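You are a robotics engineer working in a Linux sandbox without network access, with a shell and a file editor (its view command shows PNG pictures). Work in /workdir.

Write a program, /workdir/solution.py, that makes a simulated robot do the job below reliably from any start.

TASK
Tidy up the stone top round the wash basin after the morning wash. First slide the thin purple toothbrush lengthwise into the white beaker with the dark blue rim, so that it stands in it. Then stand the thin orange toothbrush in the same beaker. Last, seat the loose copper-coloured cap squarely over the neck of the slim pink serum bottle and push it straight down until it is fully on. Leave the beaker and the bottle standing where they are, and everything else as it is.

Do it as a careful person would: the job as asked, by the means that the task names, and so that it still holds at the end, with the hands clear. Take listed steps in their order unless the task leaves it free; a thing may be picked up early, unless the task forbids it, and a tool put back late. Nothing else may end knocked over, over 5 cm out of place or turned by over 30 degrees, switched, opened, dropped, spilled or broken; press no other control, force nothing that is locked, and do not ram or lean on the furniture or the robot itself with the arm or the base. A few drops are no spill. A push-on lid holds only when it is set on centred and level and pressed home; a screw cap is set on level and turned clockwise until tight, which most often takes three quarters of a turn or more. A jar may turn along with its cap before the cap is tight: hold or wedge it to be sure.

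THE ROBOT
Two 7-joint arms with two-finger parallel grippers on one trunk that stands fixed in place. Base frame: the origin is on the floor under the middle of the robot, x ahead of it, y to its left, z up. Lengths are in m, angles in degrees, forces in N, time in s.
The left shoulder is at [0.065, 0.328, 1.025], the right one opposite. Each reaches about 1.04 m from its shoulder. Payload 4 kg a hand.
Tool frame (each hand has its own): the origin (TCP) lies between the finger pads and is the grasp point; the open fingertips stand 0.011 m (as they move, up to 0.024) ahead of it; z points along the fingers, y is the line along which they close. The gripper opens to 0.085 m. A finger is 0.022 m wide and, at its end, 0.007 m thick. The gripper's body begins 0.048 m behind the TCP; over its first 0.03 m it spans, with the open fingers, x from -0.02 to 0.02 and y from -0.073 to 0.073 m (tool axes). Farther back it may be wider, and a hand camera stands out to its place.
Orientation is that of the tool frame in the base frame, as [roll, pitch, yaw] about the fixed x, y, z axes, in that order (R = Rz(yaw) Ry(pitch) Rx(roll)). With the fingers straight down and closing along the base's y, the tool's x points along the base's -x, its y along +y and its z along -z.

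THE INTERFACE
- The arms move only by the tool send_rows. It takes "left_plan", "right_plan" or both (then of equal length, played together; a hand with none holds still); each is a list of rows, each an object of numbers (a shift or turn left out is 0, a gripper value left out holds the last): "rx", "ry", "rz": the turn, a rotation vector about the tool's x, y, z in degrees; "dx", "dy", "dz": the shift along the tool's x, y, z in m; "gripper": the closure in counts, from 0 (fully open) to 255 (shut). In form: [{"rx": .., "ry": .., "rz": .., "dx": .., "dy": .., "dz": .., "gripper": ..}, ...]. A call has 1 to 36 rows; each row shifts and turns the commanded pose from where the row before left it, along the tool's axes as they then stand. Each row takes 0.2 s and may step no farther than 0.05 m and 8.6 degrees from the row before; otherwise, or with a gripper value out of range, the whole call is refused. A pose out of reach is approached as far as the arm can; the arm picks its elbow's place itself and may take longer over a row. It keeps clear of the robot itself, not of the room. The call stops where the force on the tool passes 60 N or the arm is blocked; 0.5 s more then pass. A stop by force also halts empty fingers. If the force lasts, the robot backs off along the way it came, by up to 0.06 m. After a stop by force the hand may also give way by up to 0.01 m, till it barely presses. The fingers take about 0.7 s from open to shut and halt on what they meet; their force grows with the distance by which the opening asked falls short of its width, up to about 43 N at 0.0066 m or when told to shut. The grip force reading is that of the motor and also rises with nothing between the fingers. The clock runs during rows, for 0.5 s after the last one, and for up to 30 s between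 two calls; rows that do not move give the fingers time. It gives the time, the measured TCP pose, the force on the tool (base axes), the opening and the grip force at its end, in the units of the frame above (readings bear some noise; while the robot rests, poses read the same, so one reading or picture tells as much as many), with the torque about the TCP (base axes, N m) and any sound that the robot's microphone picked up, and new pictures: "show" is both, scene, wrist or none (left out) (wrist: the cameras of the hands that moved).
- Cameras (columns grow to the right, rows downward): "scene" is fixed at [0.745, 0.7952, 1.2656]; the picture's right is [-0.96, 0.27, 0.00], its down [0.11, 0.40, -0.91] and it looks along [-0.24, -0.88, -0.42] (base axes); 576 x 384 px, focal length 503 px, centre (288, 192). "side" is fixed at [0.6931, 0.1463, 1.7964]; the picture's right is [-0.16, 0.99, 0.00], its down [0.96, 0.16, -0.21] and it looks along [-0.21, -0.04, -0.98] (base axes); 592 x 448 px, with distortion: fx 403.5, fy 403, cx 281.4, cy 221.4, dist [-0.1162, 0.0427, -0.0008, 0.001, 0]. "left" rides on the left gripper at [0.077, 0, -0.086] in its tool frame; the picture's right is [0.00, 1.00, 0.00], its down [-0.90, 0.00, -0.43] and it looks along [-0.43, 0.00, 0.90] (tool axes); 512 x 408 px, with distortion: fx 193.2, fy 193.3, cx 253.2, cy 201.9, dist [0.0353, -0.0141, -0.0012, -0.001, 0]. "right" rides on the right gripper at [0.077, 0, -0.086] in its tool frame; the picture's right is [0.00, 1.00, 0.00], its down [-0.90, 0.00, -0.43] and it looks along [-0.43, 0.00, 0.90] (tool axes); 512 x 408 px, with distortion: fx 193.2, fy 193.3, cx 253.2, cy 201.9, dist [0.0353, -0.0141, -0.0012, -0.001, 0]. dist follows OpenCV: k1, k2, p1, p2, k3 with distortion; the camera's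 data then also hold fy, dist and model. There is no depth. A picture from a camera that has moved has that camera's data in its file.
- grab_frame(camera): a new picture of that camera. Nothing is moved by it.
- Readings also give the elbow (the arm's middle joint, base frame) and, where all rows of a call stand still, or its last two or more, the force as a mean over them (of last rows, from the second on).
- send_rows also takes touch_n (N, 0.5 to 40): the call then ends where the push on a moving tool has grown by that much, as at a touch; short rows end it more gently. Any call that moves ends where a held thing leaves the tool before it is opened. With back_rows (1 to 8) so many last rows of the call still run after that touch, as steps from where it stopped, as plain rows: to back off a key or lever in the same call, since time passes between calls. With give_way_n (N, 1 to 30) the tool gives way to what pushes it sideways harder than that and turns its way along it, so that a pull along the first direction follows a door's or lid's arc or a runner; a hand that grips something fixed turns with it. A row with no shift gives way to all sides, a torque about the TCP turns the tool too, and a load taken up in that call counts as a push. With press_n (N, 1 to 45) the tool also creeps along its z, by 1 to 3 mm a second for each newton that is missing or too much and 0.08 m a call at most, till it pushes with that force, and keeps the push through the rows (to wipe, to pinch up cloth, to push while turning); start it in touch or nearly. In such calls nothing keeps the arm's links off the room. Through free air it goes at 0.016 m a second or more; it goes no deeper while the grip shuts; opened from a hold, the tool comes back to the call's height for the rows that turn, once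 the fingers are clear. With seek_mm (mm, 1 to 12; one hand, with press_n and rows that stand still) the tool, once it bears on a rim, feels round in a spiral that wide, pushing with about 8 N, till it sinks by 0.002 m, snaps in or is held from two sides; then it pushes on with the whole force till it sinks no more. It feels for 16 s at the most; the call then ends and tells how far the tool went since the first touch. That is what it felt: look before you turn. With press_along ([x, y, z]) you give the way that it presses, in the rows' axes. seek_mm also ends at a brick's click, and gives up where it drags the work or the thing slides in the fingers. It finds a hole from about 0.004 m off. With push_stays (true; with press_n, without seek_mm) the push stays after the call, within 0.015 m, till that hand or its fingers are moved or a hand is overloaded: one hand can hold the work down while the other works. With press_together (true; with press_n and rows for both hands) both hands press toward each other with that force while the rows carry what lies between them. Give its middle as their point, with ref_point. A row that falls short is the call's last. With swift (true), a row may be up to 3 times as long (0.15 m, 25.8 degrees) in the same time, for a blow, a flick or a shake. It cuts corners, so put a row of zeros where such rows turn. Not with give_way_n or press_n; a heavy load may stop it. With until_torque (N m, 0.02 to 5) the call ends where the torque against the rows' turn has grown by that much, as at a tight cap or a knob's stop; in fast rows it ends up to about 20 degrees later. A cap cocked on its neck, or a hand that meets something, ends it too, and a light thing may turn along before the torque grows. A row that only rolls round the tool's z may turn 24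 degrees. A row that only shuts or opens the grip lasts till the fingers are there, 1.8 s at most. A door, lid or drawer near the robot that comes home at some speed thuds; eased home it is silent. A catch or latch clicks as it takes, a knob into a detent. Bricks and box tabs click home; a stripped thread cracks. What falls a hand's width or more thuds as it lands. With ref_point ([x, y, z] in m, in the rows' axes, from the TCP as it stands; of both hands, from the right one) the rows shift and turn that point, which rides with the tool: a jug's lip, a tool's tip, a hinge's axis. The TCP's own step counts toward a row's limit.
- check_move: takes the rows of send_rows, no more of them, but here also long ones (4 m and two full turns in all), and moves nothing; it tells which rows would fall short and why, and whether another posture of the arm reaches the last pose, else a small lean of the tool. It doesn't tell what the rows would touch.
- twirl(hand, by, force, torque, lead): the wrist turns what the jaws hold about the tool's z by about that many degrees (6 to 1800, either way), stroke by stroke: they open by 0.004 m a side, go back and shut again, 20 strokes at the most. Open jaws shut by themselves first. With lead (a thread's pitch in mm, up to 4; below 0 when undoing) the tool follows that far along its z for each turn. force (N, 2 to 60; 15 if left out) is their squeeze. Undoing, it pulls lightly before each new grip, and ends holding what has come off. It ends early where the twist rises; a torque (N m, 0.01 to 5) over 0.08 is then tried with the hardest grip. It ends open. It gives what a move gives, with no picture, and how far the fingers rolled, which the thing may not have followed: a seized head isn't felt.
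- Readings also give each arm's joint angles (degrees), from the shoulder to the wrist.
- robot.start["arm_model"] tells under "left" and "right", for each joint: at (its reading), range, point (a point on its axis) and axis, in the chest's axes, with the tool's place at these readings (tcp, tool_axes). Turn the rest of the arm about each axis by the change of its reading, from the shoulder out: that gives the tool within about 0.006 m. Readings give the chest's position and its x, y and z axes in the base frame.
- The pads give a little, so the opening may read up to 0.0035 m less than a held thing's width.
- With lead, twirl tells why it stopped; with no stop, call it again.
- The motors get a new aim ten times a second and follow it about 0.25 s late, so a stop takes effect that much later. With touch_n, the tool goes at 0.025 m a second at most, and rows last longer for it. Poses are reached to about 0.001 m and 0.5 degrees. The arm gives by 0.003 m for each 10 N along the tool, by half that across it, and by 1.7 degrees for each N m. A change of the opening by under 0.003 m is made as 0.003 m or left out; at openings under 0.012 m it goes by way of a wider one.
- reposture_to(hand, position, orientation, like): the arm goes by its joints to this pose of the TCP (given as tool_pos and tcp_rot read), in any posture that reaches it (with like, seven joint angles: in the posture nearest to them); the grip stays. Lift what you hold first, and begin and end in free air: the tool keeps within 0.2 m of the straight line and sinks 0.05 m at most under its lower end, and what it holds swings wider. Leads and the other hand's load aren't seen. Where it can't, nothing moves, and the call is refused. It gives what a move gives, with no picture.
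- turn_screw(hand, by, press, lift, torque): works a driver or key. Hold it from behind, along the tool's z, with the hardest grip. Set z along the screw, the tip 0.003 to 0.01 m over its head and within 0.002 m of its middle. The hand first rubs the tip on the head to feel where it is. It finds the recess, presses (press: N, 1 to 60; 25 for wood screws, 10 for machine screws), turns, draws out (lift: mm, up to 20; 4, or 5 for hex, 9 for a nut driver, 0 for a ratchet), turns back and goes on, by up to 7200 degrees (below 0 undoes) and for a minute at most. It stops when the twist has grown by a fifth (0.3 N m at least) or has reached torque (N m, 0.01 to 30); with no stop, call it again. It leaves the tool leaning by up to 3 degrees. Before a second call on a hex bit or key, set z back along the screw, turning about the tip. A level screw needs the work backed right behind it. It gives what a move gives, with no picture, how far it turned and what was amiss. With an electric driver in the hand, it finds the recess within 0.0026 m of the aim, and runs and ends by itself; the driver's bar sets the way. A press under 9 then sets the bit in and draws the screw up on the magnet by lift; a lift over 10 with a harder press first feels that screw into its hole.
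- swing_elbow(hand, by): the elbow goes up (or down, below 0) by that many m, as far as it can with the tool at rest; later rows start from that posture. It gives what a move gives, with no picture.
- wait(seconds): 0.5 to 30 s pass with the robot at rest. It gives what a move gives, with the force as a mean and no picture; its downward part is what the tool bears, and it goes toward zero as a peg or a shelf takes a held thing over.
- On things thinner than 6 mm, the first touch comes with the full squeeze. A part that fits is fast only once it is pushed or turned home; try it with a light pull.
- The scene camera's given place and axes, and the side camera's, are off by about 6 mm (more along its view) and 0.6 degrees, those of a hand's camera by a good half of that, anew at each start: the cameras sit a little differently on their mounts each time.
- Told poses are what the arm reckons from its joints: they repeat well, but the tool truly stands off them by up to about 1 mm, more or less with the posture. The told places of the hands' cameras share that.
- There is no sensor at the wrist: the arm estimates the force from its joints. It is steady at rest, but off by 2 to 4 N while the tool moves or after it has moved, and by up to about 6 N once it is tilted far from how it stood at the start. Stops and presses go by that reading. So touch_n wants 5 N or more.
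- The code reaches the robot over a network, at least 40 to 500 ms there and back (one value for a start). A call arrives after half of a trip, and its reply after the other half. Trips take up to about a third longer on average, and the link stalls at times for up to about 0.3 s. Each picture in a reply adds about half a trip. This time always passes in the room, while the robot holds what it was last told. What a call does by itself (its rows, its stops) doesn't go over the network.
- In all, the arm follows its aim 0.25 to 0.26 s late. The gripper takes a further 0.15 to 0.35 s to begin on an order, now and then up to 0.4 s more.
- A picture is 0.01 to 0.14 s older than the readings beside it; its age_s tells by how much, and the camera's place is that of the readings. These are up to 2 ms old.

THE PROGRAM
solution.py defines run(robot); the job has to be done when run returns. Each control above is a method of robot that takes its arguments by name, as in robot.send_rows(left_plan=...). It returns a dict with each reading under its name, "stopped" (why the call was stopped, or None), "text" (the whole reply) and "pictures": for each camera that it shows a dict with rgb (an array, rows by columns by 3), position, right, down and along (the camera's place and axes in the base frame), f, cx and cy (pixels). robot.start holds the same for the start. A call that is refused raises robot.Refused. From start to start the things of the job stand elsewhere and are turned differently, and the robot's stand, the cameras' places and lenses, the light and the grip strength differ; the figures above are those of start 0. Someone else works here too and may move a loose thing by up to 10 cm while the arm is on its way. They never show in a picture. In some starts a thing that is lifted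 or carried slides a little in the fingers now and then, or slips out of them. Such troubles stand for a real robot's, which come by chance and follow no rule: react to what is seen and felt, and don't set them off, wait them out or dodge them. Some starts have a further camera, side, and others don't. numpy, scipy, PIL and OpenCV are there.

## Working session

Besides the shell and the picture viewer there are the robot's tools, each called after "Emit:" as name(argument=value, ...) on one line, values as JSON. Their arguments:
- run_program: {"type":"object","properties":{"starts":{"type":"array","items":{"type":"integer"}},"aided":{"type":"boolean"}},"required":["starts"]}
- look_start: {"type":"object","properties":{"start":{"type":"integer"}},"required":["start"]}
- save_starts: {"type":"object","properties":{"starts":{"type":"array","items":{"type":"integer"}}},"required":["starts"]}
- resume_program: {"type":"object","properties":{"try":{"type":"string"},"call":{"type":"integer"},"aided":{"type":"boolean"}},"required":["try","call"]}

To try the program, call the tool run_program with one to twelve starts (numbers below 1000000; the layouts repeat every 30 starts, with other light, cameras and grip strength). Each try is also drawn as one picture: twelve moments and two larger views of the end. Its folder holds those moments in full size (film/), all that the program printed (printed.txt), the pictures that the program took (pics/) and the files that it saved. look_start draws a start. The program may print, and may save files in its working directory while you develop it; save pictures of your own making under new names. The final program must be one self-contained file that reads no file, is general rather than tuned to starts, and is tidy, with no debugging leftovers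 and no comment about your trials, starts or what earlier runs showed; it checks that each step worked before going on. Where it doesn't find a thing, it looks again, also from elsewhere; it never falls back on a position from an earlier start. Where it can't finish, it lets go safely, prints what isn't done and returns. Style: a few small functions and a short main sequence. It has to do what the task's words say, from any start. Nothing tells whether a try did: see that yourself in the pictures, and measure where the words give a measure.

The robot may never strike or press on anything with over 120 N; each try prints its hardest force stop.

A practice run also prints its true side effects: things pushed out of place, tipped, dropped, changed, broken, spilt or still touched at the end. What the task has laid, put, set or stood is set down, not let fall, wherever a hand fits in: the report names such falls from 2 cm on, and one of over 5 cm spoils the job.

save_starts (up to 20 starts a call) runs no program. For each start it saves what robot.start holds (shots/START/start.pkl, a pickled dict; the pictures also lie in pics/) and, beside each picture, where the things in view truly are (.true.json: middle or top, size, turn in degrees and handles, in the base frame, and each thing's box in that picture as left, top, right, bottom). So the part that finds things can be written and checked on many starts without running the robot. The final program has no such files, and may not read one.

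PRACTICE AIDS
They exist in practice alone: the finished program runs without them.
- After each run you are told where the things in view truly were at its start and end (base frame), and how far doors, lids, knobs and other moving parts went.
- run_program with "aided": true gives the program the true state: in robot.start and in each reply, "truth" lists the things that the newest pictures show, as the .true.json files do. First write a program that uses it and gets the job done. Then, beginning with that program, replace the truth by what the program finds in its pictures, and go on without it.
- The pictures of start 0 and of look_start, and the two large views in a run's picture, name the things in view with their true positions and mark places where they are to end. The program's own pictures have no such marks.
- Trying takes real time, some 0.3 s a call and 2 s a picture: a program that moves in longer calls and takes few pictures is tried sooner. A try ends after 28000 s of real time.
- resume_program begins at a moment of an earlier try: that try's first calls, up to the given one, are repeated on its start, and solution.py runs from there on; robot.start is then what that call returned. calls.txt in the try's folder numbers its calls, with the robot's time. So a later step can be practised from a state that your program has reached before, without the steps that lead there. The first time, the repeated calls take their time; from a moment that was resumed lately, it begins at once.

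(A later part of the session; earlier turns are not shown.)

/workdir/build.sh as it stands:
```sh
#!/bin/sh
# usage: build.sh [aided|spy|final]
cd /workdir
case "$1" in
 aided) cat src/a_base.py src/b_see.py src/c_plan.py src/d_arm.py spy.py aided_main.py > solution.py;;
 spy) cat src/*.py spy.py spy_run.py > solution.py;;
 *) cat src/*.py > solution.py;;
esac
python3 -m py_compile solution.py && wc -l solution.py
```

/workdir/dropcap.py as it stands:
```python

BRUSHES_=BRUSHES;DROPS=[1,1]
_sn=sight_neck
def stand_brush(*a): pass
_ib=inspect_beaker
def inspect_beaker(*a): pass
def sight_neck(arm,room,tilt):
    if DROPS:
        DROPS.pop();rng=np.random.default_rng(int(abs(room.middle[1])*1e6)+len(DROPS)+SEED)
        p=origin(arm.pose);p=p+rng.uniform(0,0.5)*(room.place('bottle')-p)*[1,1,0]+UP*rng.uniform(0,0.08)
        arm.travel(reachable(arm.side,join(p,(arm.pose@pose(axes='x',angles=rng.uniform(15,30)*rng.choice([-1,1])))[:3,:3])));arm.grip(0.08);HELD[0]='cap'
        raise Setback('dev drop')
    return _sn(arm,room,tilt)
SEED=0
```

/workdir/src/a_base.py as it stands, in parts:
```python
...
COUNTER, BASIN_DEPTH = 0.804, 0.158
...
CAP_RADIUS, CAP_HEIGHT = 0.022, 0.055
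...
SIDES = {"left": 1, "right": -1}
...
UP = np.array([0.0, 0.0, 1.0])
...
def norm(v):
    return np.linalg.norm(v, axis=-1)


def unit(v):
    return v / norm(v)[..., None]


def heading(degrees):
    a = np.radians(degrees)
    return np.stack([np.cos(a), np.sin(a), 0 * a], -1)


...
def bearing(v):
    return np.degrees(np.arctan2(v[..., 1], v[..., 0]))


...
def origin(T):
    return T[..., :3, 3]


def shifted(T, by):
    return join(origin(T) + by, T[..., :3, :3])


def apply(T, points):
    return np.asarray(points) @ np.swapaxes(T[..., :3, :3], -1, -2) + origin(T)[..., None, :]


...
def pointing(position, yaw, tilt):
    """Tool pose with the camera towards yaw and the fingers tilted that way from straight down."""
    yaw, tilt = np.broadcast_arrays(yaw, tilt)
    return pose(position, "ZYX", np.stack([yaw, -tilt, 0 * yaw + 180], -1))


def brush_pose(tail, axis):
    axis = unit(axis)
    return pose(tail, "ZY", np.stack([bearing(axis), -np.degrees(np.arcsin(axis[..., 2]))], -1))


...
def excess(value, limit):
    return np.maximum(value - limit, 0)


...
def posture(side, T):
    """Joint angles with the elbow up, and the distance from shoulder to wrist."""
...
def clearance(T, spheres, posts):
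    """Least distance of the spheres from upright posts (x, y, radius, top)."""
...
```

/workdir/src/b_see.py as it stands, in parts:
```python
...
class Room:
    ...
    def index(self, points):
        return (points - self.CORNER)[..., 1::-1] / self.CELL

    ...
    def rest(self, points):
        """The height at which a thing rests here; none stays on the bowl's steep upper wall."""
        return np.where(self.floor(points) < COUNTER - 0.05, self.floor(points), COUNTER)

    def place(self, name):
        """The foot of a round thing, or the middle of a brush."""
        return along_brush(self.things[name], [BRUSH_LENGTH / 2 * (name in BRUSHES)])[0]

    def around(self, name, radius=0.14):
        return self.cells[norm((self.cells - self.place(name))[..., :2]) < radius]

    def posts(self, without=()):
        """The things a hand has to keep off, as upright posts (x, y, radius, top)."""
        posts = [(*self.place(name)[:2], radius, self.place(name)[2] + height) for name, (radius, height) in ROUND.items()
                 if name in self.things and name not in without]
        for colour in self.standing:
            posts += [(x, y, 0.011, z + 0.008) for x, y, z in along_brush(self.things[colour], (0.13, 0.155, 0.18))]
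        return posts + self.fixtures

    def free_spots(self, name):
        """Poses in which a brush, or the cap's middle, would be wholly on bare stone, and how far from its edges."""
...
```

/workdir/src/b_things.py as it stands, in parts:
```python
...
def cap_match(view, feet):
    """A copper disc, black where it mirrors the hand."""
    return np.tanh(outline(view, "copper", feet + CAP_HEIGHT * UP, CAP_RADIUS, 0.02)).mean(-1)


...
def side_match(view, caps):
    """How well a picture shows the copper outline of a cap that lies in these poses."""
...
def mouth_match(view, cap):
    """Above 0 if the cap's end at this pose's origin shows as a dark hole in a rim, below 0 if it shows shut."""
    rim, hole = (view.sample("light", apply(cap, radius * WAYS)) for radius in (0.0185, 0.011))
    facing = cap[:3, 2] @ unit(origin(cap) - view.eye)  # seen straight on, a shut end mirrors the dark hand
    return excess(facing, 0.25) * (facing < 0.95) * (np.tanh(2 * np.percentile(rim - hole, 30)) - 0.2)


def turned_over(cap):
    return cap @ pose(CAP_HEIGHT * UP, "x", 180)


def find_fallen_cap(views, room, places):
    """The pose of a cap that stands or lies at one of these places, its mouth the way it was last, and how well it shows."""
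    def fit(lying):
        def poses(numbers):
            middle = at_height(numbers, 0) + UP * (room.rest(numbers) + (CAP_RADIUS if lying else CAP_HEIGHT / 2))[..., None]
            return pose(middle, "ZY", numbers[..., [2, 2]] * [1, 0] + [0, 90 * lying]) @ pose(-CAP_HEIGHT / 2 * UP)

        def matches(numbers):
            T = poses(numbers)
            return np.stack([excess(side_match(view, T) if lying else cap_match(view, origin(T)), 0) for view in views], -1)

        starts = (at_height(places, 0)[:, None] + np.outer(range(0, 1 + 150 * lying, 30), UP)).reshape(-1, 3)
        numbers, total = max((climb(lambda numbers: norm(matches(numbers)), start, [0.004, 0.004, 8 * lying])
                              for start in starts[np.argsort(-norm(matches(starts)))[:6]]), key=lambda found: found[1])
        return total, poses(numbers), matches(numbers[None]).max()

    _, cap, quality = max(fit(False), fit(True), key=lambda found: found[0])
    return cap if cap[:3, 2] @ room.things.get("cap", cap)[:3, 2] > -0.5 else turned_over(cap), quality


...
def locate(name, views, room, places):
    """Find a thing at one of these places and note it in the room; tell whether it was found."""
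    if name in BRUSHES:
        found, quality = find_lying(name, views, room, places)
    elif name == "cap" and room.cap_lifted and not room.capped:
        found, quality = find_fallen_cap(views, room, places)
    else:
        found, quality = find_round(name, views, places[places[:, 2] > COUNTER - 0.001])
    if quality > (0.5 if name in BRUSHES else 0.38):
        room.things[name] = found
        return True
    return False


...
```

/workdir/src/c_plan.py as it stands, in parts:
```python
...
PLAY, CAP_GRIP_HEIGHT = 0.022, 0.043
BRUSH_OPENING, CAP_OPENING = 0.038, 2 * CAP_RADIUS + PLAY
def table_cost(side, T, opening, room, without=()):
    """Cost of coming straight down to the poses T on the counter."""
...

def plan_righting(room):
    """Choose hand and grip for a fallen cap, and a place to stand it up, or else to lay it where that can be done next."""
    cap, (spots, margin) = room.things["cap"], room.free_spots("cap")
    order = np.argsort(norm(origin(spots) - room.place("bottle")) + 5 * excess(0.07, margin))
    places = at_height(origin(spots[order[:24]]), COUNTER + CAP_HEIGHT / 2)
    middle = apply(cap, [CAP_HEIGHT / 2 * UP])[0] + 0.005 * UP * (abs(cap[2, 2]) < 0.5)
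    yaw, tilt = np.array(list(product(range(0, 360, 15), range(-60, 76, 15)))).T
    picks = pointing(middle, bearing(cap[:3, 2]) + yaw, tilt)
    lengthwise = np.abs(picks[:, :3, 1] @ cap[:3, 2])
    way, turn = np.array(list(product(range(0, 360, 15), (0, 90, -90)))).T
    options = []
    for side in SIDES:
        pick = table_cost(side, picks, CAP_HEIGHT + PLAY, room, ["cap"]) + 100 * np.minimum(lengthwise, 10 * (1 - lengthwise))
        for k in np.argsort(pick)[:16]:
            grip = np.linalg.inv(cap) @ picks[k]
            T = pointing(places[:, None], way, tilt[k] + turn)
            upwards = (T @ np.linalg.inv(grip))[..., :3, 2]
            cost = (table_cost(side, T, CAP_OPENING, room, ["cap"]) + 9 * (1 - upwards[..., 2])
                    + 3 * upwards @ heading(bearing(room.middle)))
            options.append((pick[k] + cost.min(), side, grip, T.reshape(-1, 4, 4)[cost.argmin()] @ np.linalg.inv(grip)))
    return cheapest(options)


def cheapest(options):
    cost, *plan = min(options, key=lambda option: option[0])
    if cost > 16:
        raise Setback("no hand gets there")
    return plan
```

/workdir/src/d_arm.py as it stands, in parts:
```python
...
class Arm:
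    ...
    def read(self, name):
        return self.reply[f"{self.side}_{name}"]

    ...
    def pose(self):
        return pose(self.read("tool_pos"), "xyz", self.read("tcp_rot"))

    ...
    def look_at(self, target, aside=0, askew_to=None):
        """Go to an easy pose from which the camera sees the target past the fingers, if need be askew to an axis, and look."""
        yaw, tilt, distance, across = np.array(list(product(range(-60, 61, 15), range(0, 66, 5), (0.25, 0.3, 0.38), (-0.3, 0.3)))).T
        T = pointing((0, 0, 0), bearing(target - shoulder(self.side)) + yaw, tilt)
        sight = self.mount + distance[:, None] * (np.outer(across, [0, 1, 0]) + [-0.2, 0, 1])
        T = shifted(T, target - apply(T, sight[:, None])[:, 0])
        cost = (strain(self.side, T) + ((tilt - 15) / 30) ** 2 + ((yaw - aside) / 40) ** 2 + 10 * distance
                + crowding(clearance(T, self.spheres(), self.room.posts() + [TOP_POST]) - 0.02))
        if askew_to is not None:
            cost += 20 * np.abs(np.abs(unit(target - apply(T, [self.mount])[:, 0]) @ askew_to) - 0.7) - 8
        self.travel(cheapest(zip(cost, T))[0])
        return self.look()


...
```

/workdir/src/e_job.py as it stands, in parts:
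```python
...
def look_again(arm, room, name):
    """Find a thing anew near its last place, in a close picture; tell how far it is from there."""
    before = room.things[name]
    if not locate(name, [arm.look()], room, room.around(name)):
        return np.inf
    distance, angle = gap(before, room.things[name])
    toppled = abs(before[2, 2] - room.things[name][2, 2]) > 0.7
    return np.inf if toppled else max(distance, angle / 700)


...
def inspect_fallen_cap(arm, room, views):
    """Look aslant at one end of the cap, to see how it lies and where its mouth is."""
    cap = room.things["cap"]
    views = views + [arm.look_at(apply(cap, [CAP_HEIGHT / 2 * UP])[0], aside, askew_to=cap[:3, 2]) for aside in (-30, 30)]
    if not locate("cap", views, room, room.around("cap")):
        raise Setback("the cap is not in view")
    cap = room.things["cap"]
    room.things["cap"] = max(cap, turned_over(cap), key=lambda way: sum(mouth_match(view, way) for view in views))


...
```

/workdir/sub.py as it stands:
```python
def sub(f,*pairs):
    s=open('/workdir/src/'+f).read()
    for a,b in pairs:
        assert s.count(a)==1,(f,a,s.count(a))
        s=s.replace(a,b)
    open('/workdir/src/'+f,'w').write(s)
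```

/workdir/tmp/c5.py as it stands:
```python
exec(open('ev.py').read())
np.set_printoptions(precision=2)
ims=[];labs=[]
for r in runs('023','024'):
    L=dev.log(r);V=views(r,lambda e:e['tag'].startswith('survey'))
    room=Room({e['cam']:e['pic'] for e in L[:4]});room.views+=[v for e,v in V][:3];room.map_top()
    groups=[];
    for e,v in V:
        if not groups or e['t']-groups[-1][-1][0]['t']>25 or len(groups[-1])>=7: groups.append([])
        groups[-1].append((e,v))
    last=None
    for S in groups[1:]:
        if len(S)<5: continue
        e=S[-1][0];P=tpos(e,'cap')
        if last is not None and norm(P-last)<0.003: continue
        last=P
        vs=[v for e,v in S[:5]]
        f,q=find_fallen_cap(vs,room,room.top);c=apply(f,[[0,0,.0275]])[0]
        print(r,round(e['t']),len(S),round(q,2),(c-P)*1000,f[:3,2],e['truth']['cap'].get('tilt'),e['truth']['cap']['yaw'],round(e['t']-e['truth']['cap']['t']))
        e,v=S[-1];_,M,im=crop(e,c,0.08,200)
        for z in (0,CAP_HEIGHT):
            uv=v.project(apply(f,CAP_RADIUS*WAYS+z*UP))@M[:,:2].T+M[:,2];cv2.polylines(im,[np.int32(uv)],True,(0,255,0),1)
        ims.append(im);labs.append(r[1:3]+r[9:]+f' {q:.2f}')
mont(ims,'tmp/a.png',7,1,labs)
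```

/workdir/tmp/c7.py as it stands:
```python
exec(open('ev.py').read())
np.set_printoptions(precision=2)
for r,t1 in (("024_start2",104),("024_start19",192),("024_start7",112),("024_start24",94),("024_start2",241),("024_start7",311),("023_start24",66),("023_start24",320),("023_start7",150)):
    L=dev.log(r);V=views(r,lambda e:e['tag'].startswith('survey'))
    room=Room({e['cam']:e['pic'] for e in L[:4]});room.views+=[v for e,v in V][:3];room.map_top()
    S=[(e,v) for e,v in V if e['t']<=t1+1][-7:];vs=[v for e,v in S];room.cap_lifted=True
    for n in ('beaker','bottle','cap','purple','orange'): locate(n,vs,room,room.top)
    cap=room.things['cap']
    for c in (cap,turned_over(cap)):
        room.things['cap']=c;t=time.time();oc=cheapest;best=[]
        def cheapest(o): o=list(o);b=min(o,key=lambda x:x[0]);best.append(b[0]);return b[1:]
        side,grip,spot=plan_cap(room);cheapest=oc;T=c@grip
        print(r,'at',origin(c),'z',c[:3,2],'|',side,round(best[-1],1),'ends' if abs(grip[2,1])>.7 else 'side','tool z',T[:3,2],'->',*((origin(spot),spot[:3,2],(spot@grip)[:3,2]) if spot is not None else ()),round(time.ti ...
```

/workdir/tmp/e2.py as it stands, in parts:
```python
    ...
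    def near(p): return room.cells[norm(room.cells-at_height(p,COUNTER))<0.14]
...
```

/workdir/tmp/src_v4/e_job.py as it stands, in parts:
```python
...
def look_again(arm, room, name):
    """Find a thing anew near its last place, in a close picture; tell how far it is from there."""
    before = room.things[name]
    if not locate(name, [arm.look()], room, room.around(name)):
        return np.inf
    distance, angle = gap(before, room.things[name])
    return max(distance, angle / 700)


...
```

View /workdir/tmp/a.png

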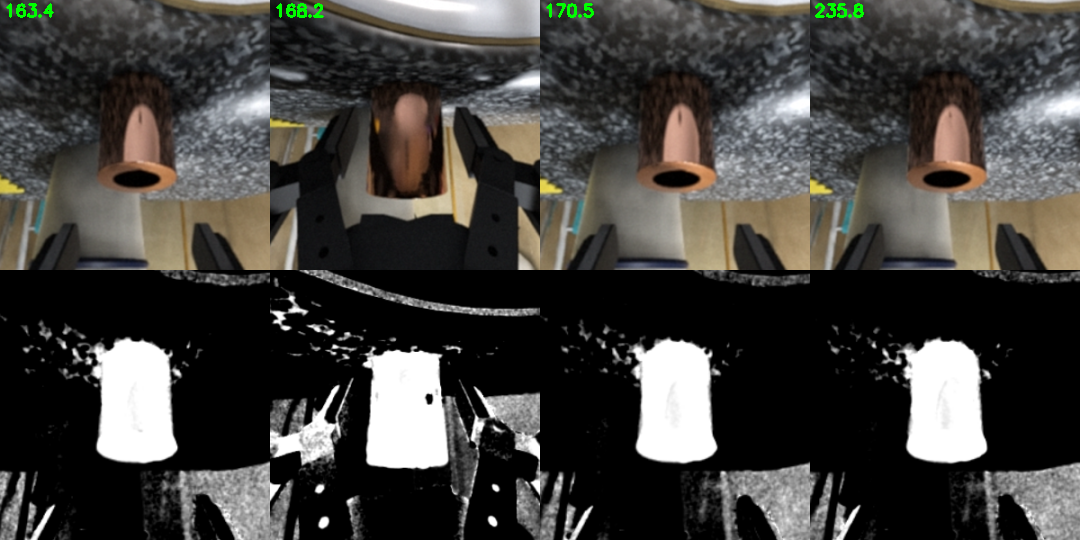

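```bash
cd /workdir && python3 - <<'E'
from sub import sub
sub('b_things.py',
('''            return np.stack([excess(side_match(view, T) if lying else cap_match(view, origin(T)), 0) for view in views], -1)
''','''            tops = [0 if lying else excess(cap_match(view, origin(T)), 0) for view in views]
            return np.stack([np.maximum(top, side_match(view, T)) for view, top in zip(views, tops)], -1)
'''),
('''    _, cap, quality = max(fit(False), fit(True), key=lambda found: found[0])
    return cap if cap[:3, 2] @ room.things.get("cap", cap)[:3, 2] > -0.5 else turned_over(cap), quality
''','''    axis = room.things.get("cap", pose())[:3, 2]
    ways = (False, True) if len(views) > 1 else [abs(axis[2]) < 0.5]  # one picture does not tell lying from standing
    _, cap, quality = max(map(fit, ways), key=lambda found: found[0])
    return cap if cap[:3, 2] @ axis > -0.5 else turned_over(cap), quality
'''))
sub('e_job.py',
('''    toppled = abs(before[2, 2] - room.things[name][2, 2]) > 0.7
    return np.inf if toppled else max(distance, angle / 700)
''','''    return max(distance, angle / 700)
'''),
('''    views = views + [arm.look_at(apply(cap, [CAP_HEIGHT / 2 * UP])[0], aside, askew_to=cap[:3, 2]) for aside in (-30, 30)]
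    if not locate("cap", views, room, room.around("cap")):
''','''    close = [arm.look_at(apply(cap, [CAP_HEIGHT / 2 * UP])[0], aside, askew_to=cap[:3, 2]) for aside in (-30, 30)]
    if not locate("cap", views + close, room, room.around("cap")):
'''),
('''sum(mouth_match(view, way) for view in views))''','''sum(mouth_match(view, way) for view in close))'''))
sub('d_arm.py',
('''            cost += 20 * np.abs(np.abs(unit(target - apply(T, [self.mount])[:, 0]) @ askew_to) - 0.7) - 8
''','''            ray = np.c_[np.linspace(0, 1, 12)[:, None, None] * (sight - self.mount) + self.mount]
            cost += 20 * np.abs(np.abs(unit(target - apply(T, [self.mount])[:, 0]) @ askew_to) - 0.7) - 8
'''))
sub('d_arm.py',
('''            ray = np.c_[np.linspace(0, 1, 12)[:, None, None] * (sight - self.mount) + self.mount]
            cost += 20 * np.abs(np.abs(unit(target - apply(T, [self.mount])[:, 0]) @ askew_to) - 0.7) - 8
''','''            back = unit(apply(T, [self.mount])[:, 0] - target)
            ray = np.c_[np.outer(np.linspace(0.04, 0.2, 9), [1, 0, 0]), np.full(9, 0.01)]
            hidden = clearance(brush_pose(target, back), ray, self.room.posts(without=["cap"])) < 0
            cost += 20 * np.abs(np.abs(back @ askew_to) - 0.7) + 8 * hidden - 8
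'''))
s=open('src/c_plan.py').read()
a=s.index('def plan_righting');b=s.index('def cheapest')
s=s[:a]+'''def resting(cap):
    """These poses of the cap, raised or lowered till it rests on the counter."""
    steep = np.abs(cap[..., 2:3, 2])
    middle = cap[..., 2:3, 3] + cap[..., 2:3, 2] * CAP_HEIGHT / 2
    return shifted(cap, UP * (COUNTER + steep * CAP_HEIGHT / 2 + np.sqrt(excess(1, steep**2)) * CAP_RADIUS - middle))


def plan_righting(room):
    """Choose hand and grip for a fallen cap, and a place to stand it up, or else to lay it where that can be done next."""
    cap, (spots, margin) = room.things["cap"], room.free_spots("cap")
    places = origin(spots[np.argsort(norm(origin(spots) - room.place("bottle")) + 5 * excess(0.07, margin))[:24]])
    yaw, tilt, slide = np.array(list(product(range(0, 360, 15), range(-45, 76, 15), (-0.012, 0, 0.012)))).T
    middles = apply(cap, np.outer(CAP_HEIGHT / 2 + slide, UP)) + 0.005 * UP * (abs(cap[2, 2]) < 0.5)
    picks = pointing(middles, bearing(cap[:3, 2]) + yaw, tilt)
    lengthwise = np.abs(picks[:, :3, 1] @ cap[:3, 2])
    way, turn = np.array(list(product(range(0, 360, 15), (0, 90, -90)))).T
    options = []
    for side in SIDES:
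        across, ends = (table_cost(side, picks, width + PLAY, room, ["cap"]) for width in (2 * CAP_RADIUS, CAP_HEIGHT))
        pick = np.minimum(across + 100 * lengthwise + 100 * np.abs(slide), ends + 1000 * (1 - lengthwise + 10 * np.abs(slide)))
        for k in np.argsort(pick)[:20]:
            grip = np.linalg.inv(cap) @ picks[k]
            spots = resting(pointing(places[:, None], way, tilt[k] + turn) @ np.linalg.inv(grip)).reshape(-1, 4, 4)
            cost = (table_cost(side, spots @ grip, CAP_OPENING, room, ["cap"]) + 9 * (1 - spots[:, 2, 2])
                    + 3 * spots[:, :3, 2] @ heading(bearing(room.middle)))
            options.append((pick[k] + cost.min(), side, grip, spots[cost.argmin()]))
    return cheapest(options)


'''+s[b:]
open('src/c_plan.py','w').write(s)
E
python3 tmp/c5.py | cut -c1-90; sed -i 's/("024_start2",104),.*):$/("026_start24",104),("026_start8",100),("026_start2",100),("024_start24",94),("024_start2",241),("024_start7",311),("023_start24",320),("023_start7",150)):/' tmp/c7.py; python3 tmp/c7.py
```

```text
023_start19 76 5 0.59 [ 2.75 -0.25  0.5 ] [0. 0. 1.] 0 -69.0 0
023_start19 186 5 0.68 [2.25 2.   0.  ] [0.07 1.   0.  ] 90 -3.0 0
023_start19 343 5 0.62 [3.   0.75 0.5 ] [0. 0. 1.] 0 -88.0 0
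023_start2 67 5 0.6 [1.5 6.5 0. ] [0.54 0.84 0.  ] 90 -32.0 0
023_start2 303 5 0.61 [2.25 2.25 0.5 ] [0. 0. 1.] 180 95.0 3
023_start24 66 5 0.62 [4.   0.75 0.5 ] [0. 0. 1.] 180 175.0 0
023_start24 258 5 0.65 [ 4.25 -1.75  0.5 ] [0. 0. 1.] 0 33.0 0
023_start24 320 5 0.66 [ 4.5  -3.75  0.  ] [-0.95  0.33  0.  ] 90 73.0 0
023_start24 501 5 0.61 [ 4.25 -2.5   0.5 ] [0. 0. 1.] 180 -98.0 0
023_start7 86 5 0.66 [1.75 4.   0.  ] [0.64 0.77 0.  ] 90 -41.0 0
023_start7 150 5 0.67 [2.25 4.   0.5 ] [0. 0. 1.] 180 15.0 0
023_start7 258 5 0.3 [ 318.75 -589.5    -8.  ] [-0.11  0.99  0.  ] 90 -105.0 38
024_start19 121 7 0.58 [ 1.75 -0.5   0.5 ] [0. 0. 1.] 0 -92.0 0
024_start19 191 7 0.67 [1.5 1.  0. ] [-0.17  0.99  0.  ] 90 9.0 0
024_start2 103 7 0.72 [-0.5   4.75  0.  ] [0.72 0.69 0.  ] 90 -46.0 0
024_start2 190 5 0.56 [ 27.    22.25 -10.2 ] [0. 0. 1.] 162 -131.0 17
024_start2 241 5 0.53 [-0.75  2.75 -0.16] [0. 0. 1.] 180 -143.0 31
024_start24 93 7 0.66 [ 4.75 -1.    0.  ] [0.25 0.97 0.  ] 90 -18.0 0
024_start7 111 7 0.7 [1.5 3.5 0. ] [0.63 0.78 0.  ] 90 -40.0 0
024_start7 230 7 0.64 [2.5  1.25 0.5 ] [0. 0. 1.] 0 -20.0 0
024_start7 311 7 0.56 [58.75 -4.25 -4.16] [0.37 0.93 0.  ] 104 -36.0 37
026_start24 at [ 0.72 -0.43  0.83] z [-0.74  0.68  0.  ] | right 3.3 side tool z [ 0.19 -0.17 -0.97] -> [ 0.47 -0.43  0.8 ] [ 0. -0.  1.] [ 0.25  0.93 -0.26] 0.5
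026_start24 at [ 0.67 -0.39  0.83] z [ 0.74 -0.68 -0.  ] | right 9.2 side tool z [ 0.19 -0.17 -0.97] -> [ 0.63 -0.35  0.83] [-0.26  0.97 -0.  ] [-0.07  0.25 -0.97] 0.5
026_start8 at [0.8  0.29 0.83] z [-0.68  0.73  0.  ] | left 26.3 ends tool z [ 0.52  0.48 -0.71] -> [0.69 0.17 0.83] [-0.97  0.26  0.  ] [ 0.18  0.68 -0.71] 0.5
026_start8 at [0.77 0.33 0.83] z [ 0.68 -0.73 -0.  ] | left 26.5 ends tool z [ 0.52  0.48 -0.71] -> [0.65 0.14 0.83] [-0.97  0.26 -0.  ] [-0.18 -0.68 -0.71] 0.5
026_start2 at [0.39 0.7  0.83] z [0.41 0.91 0.  ] | left 6.5 side tool z [ 0.11  0.24 -0.97] -> [0.53 0.69 0.8 ] [-0. -0.  1.] [-0.25  0.93  0.26] 0.5
026_start2 at [0.41 0.75 0.83] z [-0.41 -0.91 -0.  ] | left 0.6 side tool z [ 0.11  0.24 -0.97] -> [0.53 0.69 0.8 ] [-0. -0.  1.] [-0.48  0.84 -0.26] 0.5
024_start24 at [ 0.7  -0.43  0.83] z [0.27 0.96 0.  ] | right 8.7 ends tool z [ 0.48 -0.13 -0.87] -> [ 0.71 -0.52  0.83] [-0.5   0.87  0.  ] [ 0.43  0.25 -0.87] 0.5
024_start24 at [ 0.72 -0.38  0.83] z [-0.27 -0.96 -0.  ] | right 8.9 ends tool z [ 0.48 -0.13 -0.87] -> [ 0.75 -0.51  0.83] [-0.71  0.71 -0.  ] [ 0.61  0.61 -0.5 ] 0.5
024_start2 at [0.68 0.47 0.65] z [0. 0. 1.] | left 0.0 side tool z [ 0.  0. -1.] -> [0.31 0.62 0.8 ] [-0. -0.  1.] [-0. -0. -1.] 0.5
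024_start2 at [0.68 0.47 0.7 ] z [ 0. -0. -1.] | left 10.1 side tool z [ 0.25  0.07 -0.97] -> [0.52 0.64 0.83] [-0.71  0.71 -0.  ] [-0.68  0.68 -0.26] 0.5
024_start7 at [ 0.78 -0.27  0.67] z [0.36 0.93 0.  ] | right 6.2 ends tool z [ 0.24 -0.09 -0.97] -> [0.65 0.1  0.83] [-0.87  0.5   0.  ] [ 0.13  0.22 -0.97] 0.5
024_start7 at [ 0.8  -0.22  0.67] z [-0.36 -0.93 -0.  ] | right 0.8 side tool z [ 0.18  0.47 -0.87] -> [0.69 0.05 0.8 ] [-0.  0.  1.] [-0.    0.87 -0.5 ] 0.5
023_start24 at [ 0.83 -0.55  0.83] z [-0.95  0.33  0.  ] | right 2.7 side tool z [ 0.47 -0.16 -0.87] -> [ 0.43 -0.43  0.8 ] [-0.  0.  1.] [-0.22  0.84 -0.5 ] 0.5
023_start24 at [ 0.78 -0.54  0.83] z [ 0.95 -0.33 -0.  ] | right 8.8 side tool z [ 0.47 -0.16 -0.87] -> [ 0.64 -0.34  0.83] [-0.26  0.97 -0.  ] [-0.13  0.48 -0.87] 0.5
023_start7 at [0.68 0.01 0.8 ] z [0. 0. 1.] | left 1.0 side tool z [ 0.54  0.45 -0.71] -> 0.0
023_start7 at [0.68 0.01 0.86] z [ 0. -0. -1.] | right 8.6 side tool z [ 0.43  0.25 -0.87] -> [0.69 0.05 0.83] [ 0.  1. -0.] [ 0.    0.87 -0.5 ] 0.5
```

```bash
cd /workdir && ./build.sh spy && sed 's/^SEED=0/SEED=5/' dropcap.py >> solution.py
```

```text
1258 solution.py
```

Emit:
run_program(starts=[2,24,3,16], aided=true)

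```text
start 2: the program ran to its end; ended at 345 s after 133 calls; force stops 0; side effects: none; picture: runs/027_start2/film.png
truly, at the start (base frame, m): toothbrush middle [0.452, 0.435, 0.812], turned -47.0 degrees; white beaker top [0.493, 0.784, 0.808], turned 165.0 degrees; toothbrush middle [0.561, 0.274, 0.812], turned 133.0 degrees; serum bottle middle [0.417, 0.607, 0.871], turned -23.0 degrees; serum cap middle [0.368, 0.678, 0.831], turned -45.0 degrees; toothbrush beaker middle [0.493, 0.784, 0.857], turned 165.0 degrees
truly, at the end (base frame, m): toothbrush middle [0.452, 0.435, 0.812], turned -47.0 degrees; white beaker top [0.493, 0.784, 0.808], turned 165.0 degrees; toothbrush middle [0.561, 0.274, 0.812], turned 133.0 degrees; serum bottle middle [0.418, 0.608, 0.871], turned -23.0 degrees; serum cap middle [0.418, 0.608, 0.937], turned -55.0 degrees
truly, parts that move: switch box cover turns from 0 (shut) to 120 (open) degrees: -0 at the start, -0 to -0 on the way, -0 at the end; basin tap lever turns from 0 (shut) to 25 (open) degrees: -0 at the start, -0 to -0 on the way, -0 at the end; vanity left door turns from 0 (shut) to 100 (open) degrees: 0 at the start, 0 to 0 on the way, 0 at the end
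Setback: dev drop
Setback: dev drop
Not done: purple brush into the beaker, orange brush into the beaker

start 24: the program ran to its end; ended at 480 s after 188 calls; force stops 1, the hardest at 74 N; side effects: corner caddy tipped; pink mug tipped; cream tipped; comb cup tipped; caddy paste tipped; facewash tipped; picture: runs/027_start24/film.png
truly, at the start (base frame, m): toothbrush middle [0.273, -0.518, 0.812], turned 54.0 degrees; white beaker top [0.766, -0.418, 0.808], turned -161.0 degrees; toothbrush middle [0.18, -0.725, 0.812], turned -128.0 degrees; serum bottle middle [0.569, -0.439, 0.871], turned -23.0 degrees; serum cap middle [0.643, -0.404, 0.831], turned -135.0 degrees; basin tap lever middle [0.641, -0.828, 0.9], turned to -0.0 degrees (shut 0.0, open 25.0); toothbrush beaker middle [0.766, -0.418, 0.857], turned -161.0 degrees
truly, at the end (base frame, m): toothbrush middle [0.273, -0.518, 0.812], turned 54.0 degrees; white beaker top [0.766, -0.418, 0.808], turned -161.0 degrees; toothbrush middle [0.18, -0.725, 0.812], turned -128.0 degrees; serum bottle middle [0.569, -0.439, 0.871], turned -23.0 degrees
truly, parts that move: basin tap lever turns from 0 (shut) to 25 (open) degrees: -0 at the start, -0 to -0 on the way, -0 at the end; switch box cover turns from 0 (shut) to 120 (open) degrees: -0 at the start, -0 to -0 on the way, -0 at the end; face wash tube lid turns from 0 (shut) to 150 (open) degrees: -0 at the start, -0 to -0 on the way, -0 at the end; toothpaste tube lid turns from 0 (shut) to 150 (open) degrees: -0 at the start, -0 to -0 on the way, -0 at the end; sun cream tube lid turns from 0 (shut) to 150 (open) degrees: -0 at the start, -0 to -0 on the way, -0 at the end; face wash tube lid turns from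 0 (shut) to 150 (open) degrees: -0 at the start, -0 to -0 on the way, -0 at the end; face wash tube lid turns from 0 (shut) to 150 (open) degrees: -0 at the start, -0 to -0 on the way, -0 at the end; face wash tube lid turns from 0 (shut) to 150 (open) degrees: -0 at the start, -0 to -0 on the way, -0 at the end
Setback: dev drop
Setback: stopped in row 6 (right hand): the force on the tool passed its limit at 74 N (the readings are from after the stop); the commanded pose is now the measured one
Setback: stopped in row 11 (right hand): the arm was blocked (hand on something outside); the commanded pose is now the measured one
Setback: cap: the hand does not get down to it
Setback: cap: the hand does not get down to it
Setback: stopped in row 25 (right hand): the arm was blocked (hand on something outside); the commanded pose is now the measured one
Setback: the cap is not in view
Setback: the cap is not in view
Setback: the cap is not in view
Setback: the cap is not in view
Not done: purple brush into the beaker, orange brush into the beaker, cap onto the bottle, last check

start 3: the program ran to its end; ended at 572 s after 212 calls; force stops 0; side effects: pink serum/cap tipped; picture: runs/027_start3/film.png
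truly, at the start (base frame, m): toothbrush middle [0.568, -0.03, 0.812], turned -63.0 degrees; white beaker top [0.672, 0.182, 0.808], turned -135.0 degrees; toothbrush middle [0.526, -0.289, 0.812], turned -113.0 degrees; serum bottle middle [0.834, 0.144, 0.871], turned -85.0 degrees; toothbrush beaker middle [0.672, 0.182, 0.857], turned -135.0 degrees; serum cap middle [0.69, 0.284, 0.831], turned -90.0 degrees
truly, at the end (base frame, m): toothbrush middle [0.568, -0.03, 0.812], turned -63.0 degrees; white beaker top [0.672, 0.181, 0.808], turned -135.0 degrees; toothbrush middle [0.526, -0.289, 0.812], turned -113.0 degrees; serum bottle middle [0.834, 0.144, 0.871], turned -85.0 degrees
truly, parts that move: switch box cover turns from 0 (shut) to 120 (open) degrees: -0 at the start, -0 to -0 on the way, -0 at the end
Setback: dev drop
Setback: no hand gets there
Setback: no hand gets there
Setback: no hand gets there
Setback: no hand gets there
Setback: no hand gets there
Setback: no hand gets there
Setback: no hand gets there
Setback: no hand gets there
Setback: no hand gets there
Not done: purple brush into the beaker, orange brush into the beaker, cap onto the bottle, last check

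start 16: the program ran to its end; ended at 507 s after 193 calls; force stops 0; side effects: pink serum/cap tipped; pink serum/cap was dropped, not set down; picture: runs/027_start16/film.png
truly, at the start (base frame, m): toothbrush middle [0.536, 0.222, 0.812], turned 71.0 degrees; white beaker top [0.803, 0.365, 0.808], turned -157.0 degrees; toothbrush middle [0.557, -0.358, 0.812], turned -140.0 degrees; serum bottle middle [0.709, 0.211, 0.871], turned 103.0 degrees
truly, at the end (base frame, m): toothbrush middle [0.536, 0.222, 0.812], turned 71.0 degrees; white beaker top [0.803, 0.365, 0.808], turned -157.0 degrees; toothbrush middle [0.557, -0.358, 0.812], turned -140.0 degrees; serum bottle middle [0.709, 0.211, 0.871], turned 103.0 degrees; face mask sachet middle [0.572, -0.528, 0.878], turned 180.0 degrees
truly, parts that move: switch box cover turns from 0 (shut) to 120 (open) degrees: -0 at the start, -0 to -0 on the way, -0 at the end; basin tap lever turns from 0 (shut) to 25 (open) degrees: -0 at the start, -0 to -0 on the way, -0 at the end; vanity left door turns from 0 (shut) to 100 (open) degrees: 0 at the start, 0 to 0 on the way, 0 at the end; toothpaste tube lid turns from 0 (shut) to 150 (open) degrees: -0 at the start, -0 to -0 on the way, -0 at the end
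Setback: dev drop
Setback: dev drop
Setback: stopped in row 16 (right hand): the arm was blocked (upper arm on something outside); the commanded pose is now the measured one
Setback: stopped in row 16 (right hand): the arm was blocked (upper arm on something outside); the commanded pose is now the measured one
Setback: stopped in row 17 (right hand): the arm was blocked (upper arm on something outside); the commanded pose is now the measured one
Setback: stopped in row 16 (right hand): the arm was blocked (upper arm on something outside); the commanded pose is now the measured one
Setback: stopped in row 16 (right hand): the arm was blocked (upper arm on something outside); the commanded pose is now the measured one
Setback: stopped in row 17 (right hand): the arm was blocked; the commanded pose is now the measured one
Setback: stopped in row 16 (right hand): the arm was blocked (upper arm on something outside); the commanded pose is now the measured one
Setback: stopped in row 16 (right hand): the arm was blocked (upper arm on something outside); the commanded pose is now the measured one
Not done: purple brush into the beaker, orange brush into the beaker, cap onto the bottle, last check
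```

```bash
cd /workdir && awk '/dev drop/{f=1} f' runs/027_start24/trace.txt | grep -vE "LOCATE (purple|orange|beaker|bottle)|FALLEN" | sed -n 7,42p | cut -c1-170; echo ==16;  awk '/dev drop/{n++} n>=2' runs/027_start16/trace.txt | grep -vE "LOCATE (purple|orange|beaker|bottle)" | sed -n 6,14p | cut -c1-170; echo == 3; awk '/dev drop/{f=1} f' runs/027_start3/trace.txt | grep -E "LOCATE cap|STATE|COST" | head -6
```

```text
  #30 69.2 send_ r [0.5176, -0.4806, 1.1341] F[-2.8, 0.7, 1.2] op0.0788 q[-22, 7, -24, 93, 35, 63, -68]  
LOCATE cap 5 True q 0.42 [ 0.613 -1.139  0.826] [ 140.1 -867.2]
COST -0.1 
  #32 82.2 send_ r [0.5175, -0.4804, 1.1344] F[-3.2, 0.4, 0.9] op0.0788 q[-21, 7, -24, 93, 36, 63, -68]  
  #33 86.7 repos r [0.4683, -1.0894, 1.1342] F[-3.3, -0.6, 0.5] op0.0788 q[-62, 50, -2, 29, 2, 52, 0]  
  #34 88.5 send_ r [0.475, -1.0878, 1.106] F[-2.4, -1.2, 4.1] op0.0848 q[-66, 46, -7, 49, -3, 31, 17] stopped in row 6 (right hand): the force on the tool passed its limi
SETBACK inspect_fallen_cap stopped in row 6 (right hand): the force on the tool passed its limit at 74 N (the readings are from after the stop); the commanded pose is now
  #35 93.4 send_ r [0.3066, -0.6501, 1.1257] F[-1.3, -0.1, 0.9] op0.0844 q[-19, -6, 11, 108, 33, 58, -66]  thud, thud, thud, thud
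  #37 97.0 send_ r [0.5053, -0.5117, 1.1343] F[-2.1, 0.2, 1.3] op0.0844 q[-8, -1, 11, 101, 3, 44, -6]  
  #39 100.5 send_ r [0.2828, -0.6659, 1.1349] F[-2.5, 1.2, 0.1] op0.0844 q[-23, -14, 25, 111, 12, 47, -10]  
  #40 101.4 swing r [0.2831, -0.6658, 1.1348] F[-2.5, 1.2, 0.1] op0.0844 q[-23, -14, 25, 111, 12, 47, -10]  
  #42 103.9 send_ r [0.4064, -0.5803, 1.1336] F[-1.1, -1.7, 1.6] op0.0844 q[-20, -5, 2, 106, 23, 51, -41]  
  #44 106.4 send_ r [0.5293, -0.495, 1.135] F[-2.8, -0.2, 0.7] op0.0844 q[-9, 8, -7, 91, 32, 61, -64]  
LOCATE cap 5 True q 0.55 [ 0.673 -1.078  0.804] [ 200.5 -806. ]
COST -2.9 
  #46 119.7 send_ r [0.5291, -0.495, 1.135] F[-2.5, -0.2, 0.5] op0.0844 q[-9, 8, -7, 91, 32, 61, -64]  
  #47 125.3 repos r [0.5415, -0.9705, 1.1345] F[-4.1, -0.2, -0.6] op0.0844 q[-53, 36, 0, 93, 0, -34, 0]  
  #48 128.3 send_ r [0.5414, -0.9709, 0.9038] F[-2.7, -0.5, 1.7] op0.0844 q[-34, 51, 23, 82, -28, -4, 5]  
COST -3.2 
  #50 131.7 send_ r [0.5412, -0.9715, 1.1333] F[-3.2, 0.3, 0.4] op0.0844 q[-26, 40, 44, 65, -27, 28, 0]  
  #51 134.4 repos r [0.557, -0.9552, 1.1339] F[-1.8, -0.5, 0.0] op0.0844 q[-51, 47, 1, 28, 0, 67, 0]  
  #52 137.5 send_ r [0.559, -0.9554, 0.9294] F[-4.3, 0.3, 0.9] op0.0844 q[-82, 59, -41, 70, -10, 16, 58] stopped in row 11 (right hand): the arm was blocked (hand on some
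SETBACK inspect_fallen_cap stopped in row 11 (right hand): the arm was blocked (hand on something outside); the commanded pose is now the measured one
  #53 142.5 send_ r [0.2857, -0.6187, 1.1349] F[-2.7, -1.1, 1.2] op0.0844 q[-22, -10, 4, 109, 33, 64, -68]  
  #55 146.1 send_ r [0.4827, -0.48, 1.1332] F[-2.0, 0.4, 1.3] op0.0844 q[-7, -5, 8, 105, 8, 45, -14]  
  #57 149.6 send_ r [0.2609, -0.6342, 1.1351] F[-1.1, 0.1, 1.0] op0.0844 q[-22, -20, 22, 114, 16, 50, -15]  
  #59 152.3 send_ r [0.3856, -0.5494, 1.1334] F[-2.7, -0.8, 0.6] op0.0844 q[-22, -10, -2, 109, 23, 53, -45]  
  #61 155.0 send_ r [0.5069, -0.463, 1.1348] F[-2.9, -1.1, -1.0] op0.0844 q[-12, 5, -15, 95, 34, 63, -69]  
LOCATE cap 5 True q 0.43 [ 0.426 -0.707  0.675] [ -47.3 -435. ]
COST 0.8 
  #63 169.7 send_ r [0.3603, -0.446, 0.8832] F[-1.4, -0.8, 0.8] op0.0844 q[8, 32, -9, 120, 47, 65, -156]  
COST 2.5 
  #65 174.5 send_ r [0.3821, -0.7634, 0.8903] F[0.4, 1.9, 0.9] op0.0844 q[-75, 45, -40, 79, 30, 65, 17]  
  #66 176.3 swing r [0.3822, -0.7632, 0.8902] F[-0.1, 1.0, 0.3] op0.0844 q[-61, 39, -13, 79, 9, 61, 32]  
LOCATE cap 7 True q 0.48 [ 0.402 -0.717  0.685] [ -71.2 -445.2]
STATE [ 0.3  -0.95 -0.  ] true -141.0 52
==16
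  #82 210.5 send_ r [0.5635, -0.1978, 1.1343] F[-0.7, -2.9, 1.3] op0.0851 q[12, 7, -13, 93, 24, 51, -40]  
  #84 213.1 send_ r [0.5768, -0.0493, 1.1341] F[-0.2, -1.8, 1.3] op0.0851 q[30, 20, -16, 76, 35, 63, -59]  
  #86 215.9 send_ r [0.5887, 0.1001, 1.1333] F[-1.0, -6.2, 0.8] op0.0851 q[45, 38, -14, 47, 39, 78, -62]  
FALLEN [-0.66  0.75  0.  ] mouth [[0.0, -0.01, 0.0, 0.0, -0.04]] true 8.0 55
LOCATE cap 5 True q 0.65 [ 0.789 -0.069  0.668] [-27.7  34. ]
COST -0.2 
  #88 231.6 send_ r [0.627, 0.1375, 0.8776] F[1.2, -3.0, 1.1] op0.0851 q[56, 62, 0, 49, 49, 67, -99]  
COST 1.9 
  #90 236.6 send_ r [0.764, -0.1782, 0.893] F[0.2, -2.5, 0.3] op0.0851 q[-22, 61, -57, 69, 36, 41, 23] stopped in row 16 (right hand): the arm was blocked (upper arm on s
== 3
LOCATE cap 5 True q 0.47 [0.776 0.205 0.826] [ 12.9 -20.7]
COST -3.2 
COST -2.1 
LOCATE cap 7 True q 0.65 [0.777 0.202 0.826] [ 14.4 -24.4]
STATE [ 0.46 -0.89 -0.  ] true -155.0 90
COST 24.6 left
```

View /workdir/runs/027_start24/film.png

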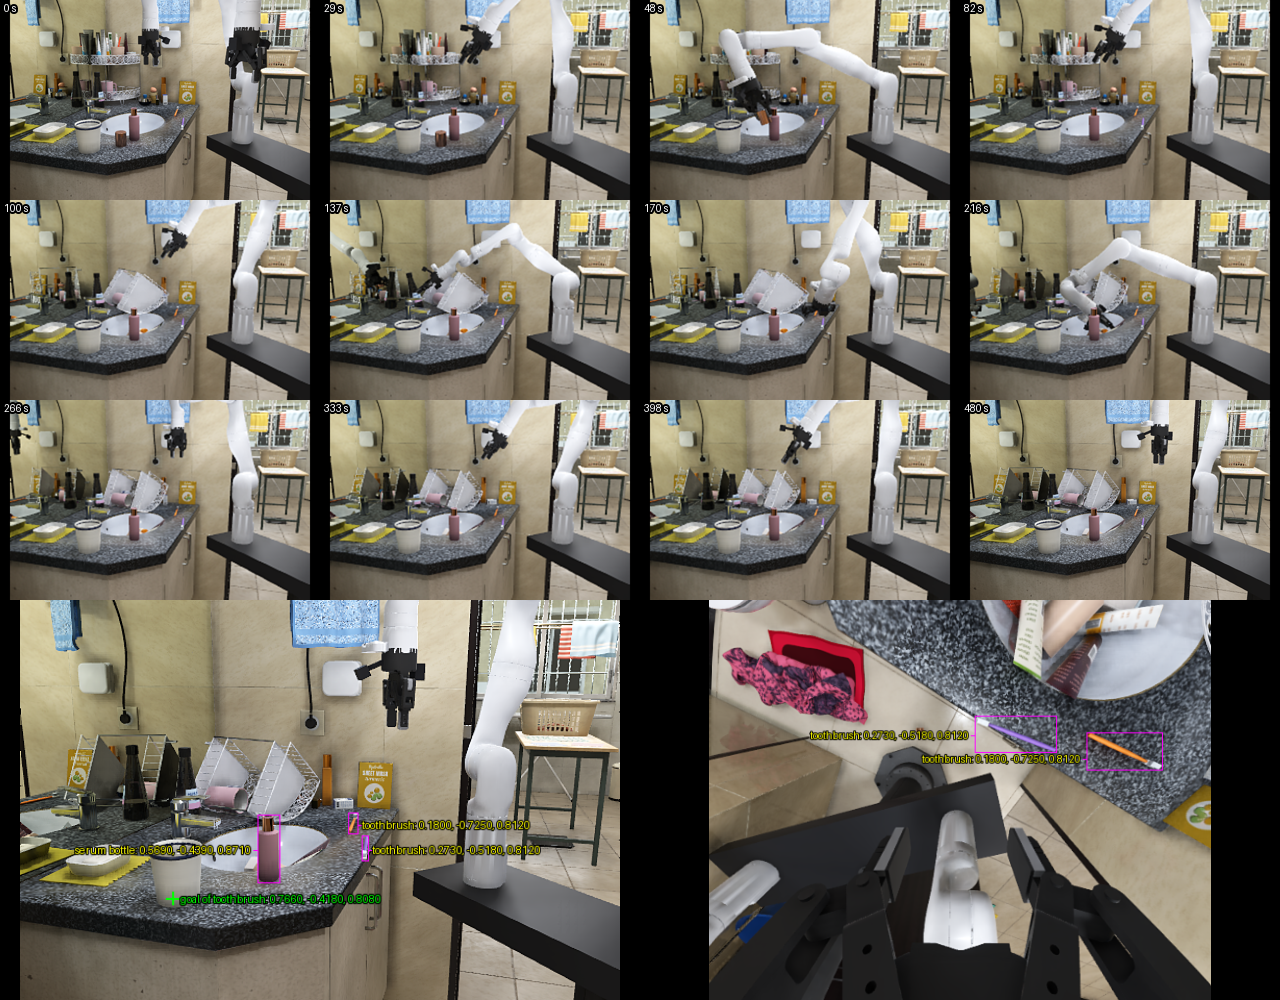

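```bash
cd /workdir && python3 - <<'E'
from sub import sub
sub('b_things.py',
('''        found, quality = find_fallen_cap(views, room, places)
''','''        near = (norm(places - room.place("bottle")) < 0.28) | (room.rest(places) < COUNTER)  # dark bottles look much like it
        found, quality = find_fallen_cap(views, room, places[near]) if near.any() else (None, 0)
'''))
sub('d_arm.py',
('''            cost += 20 * np.abs(np.abs(back @ askew_to) - 0.7) + 8 * hidden - 8
''','''            rolled = excess(np.abs(posture(self.side, T)[0][:, 4]), 45)  # this would swing the elbow out
            cost += 20 * np.abs(np.abs(back @ askew_to) - 0.7) + 8 * hidden + rolled / 4 - 8
'''))
E
./build.sh spy
```

```text
1260 solution.py
```

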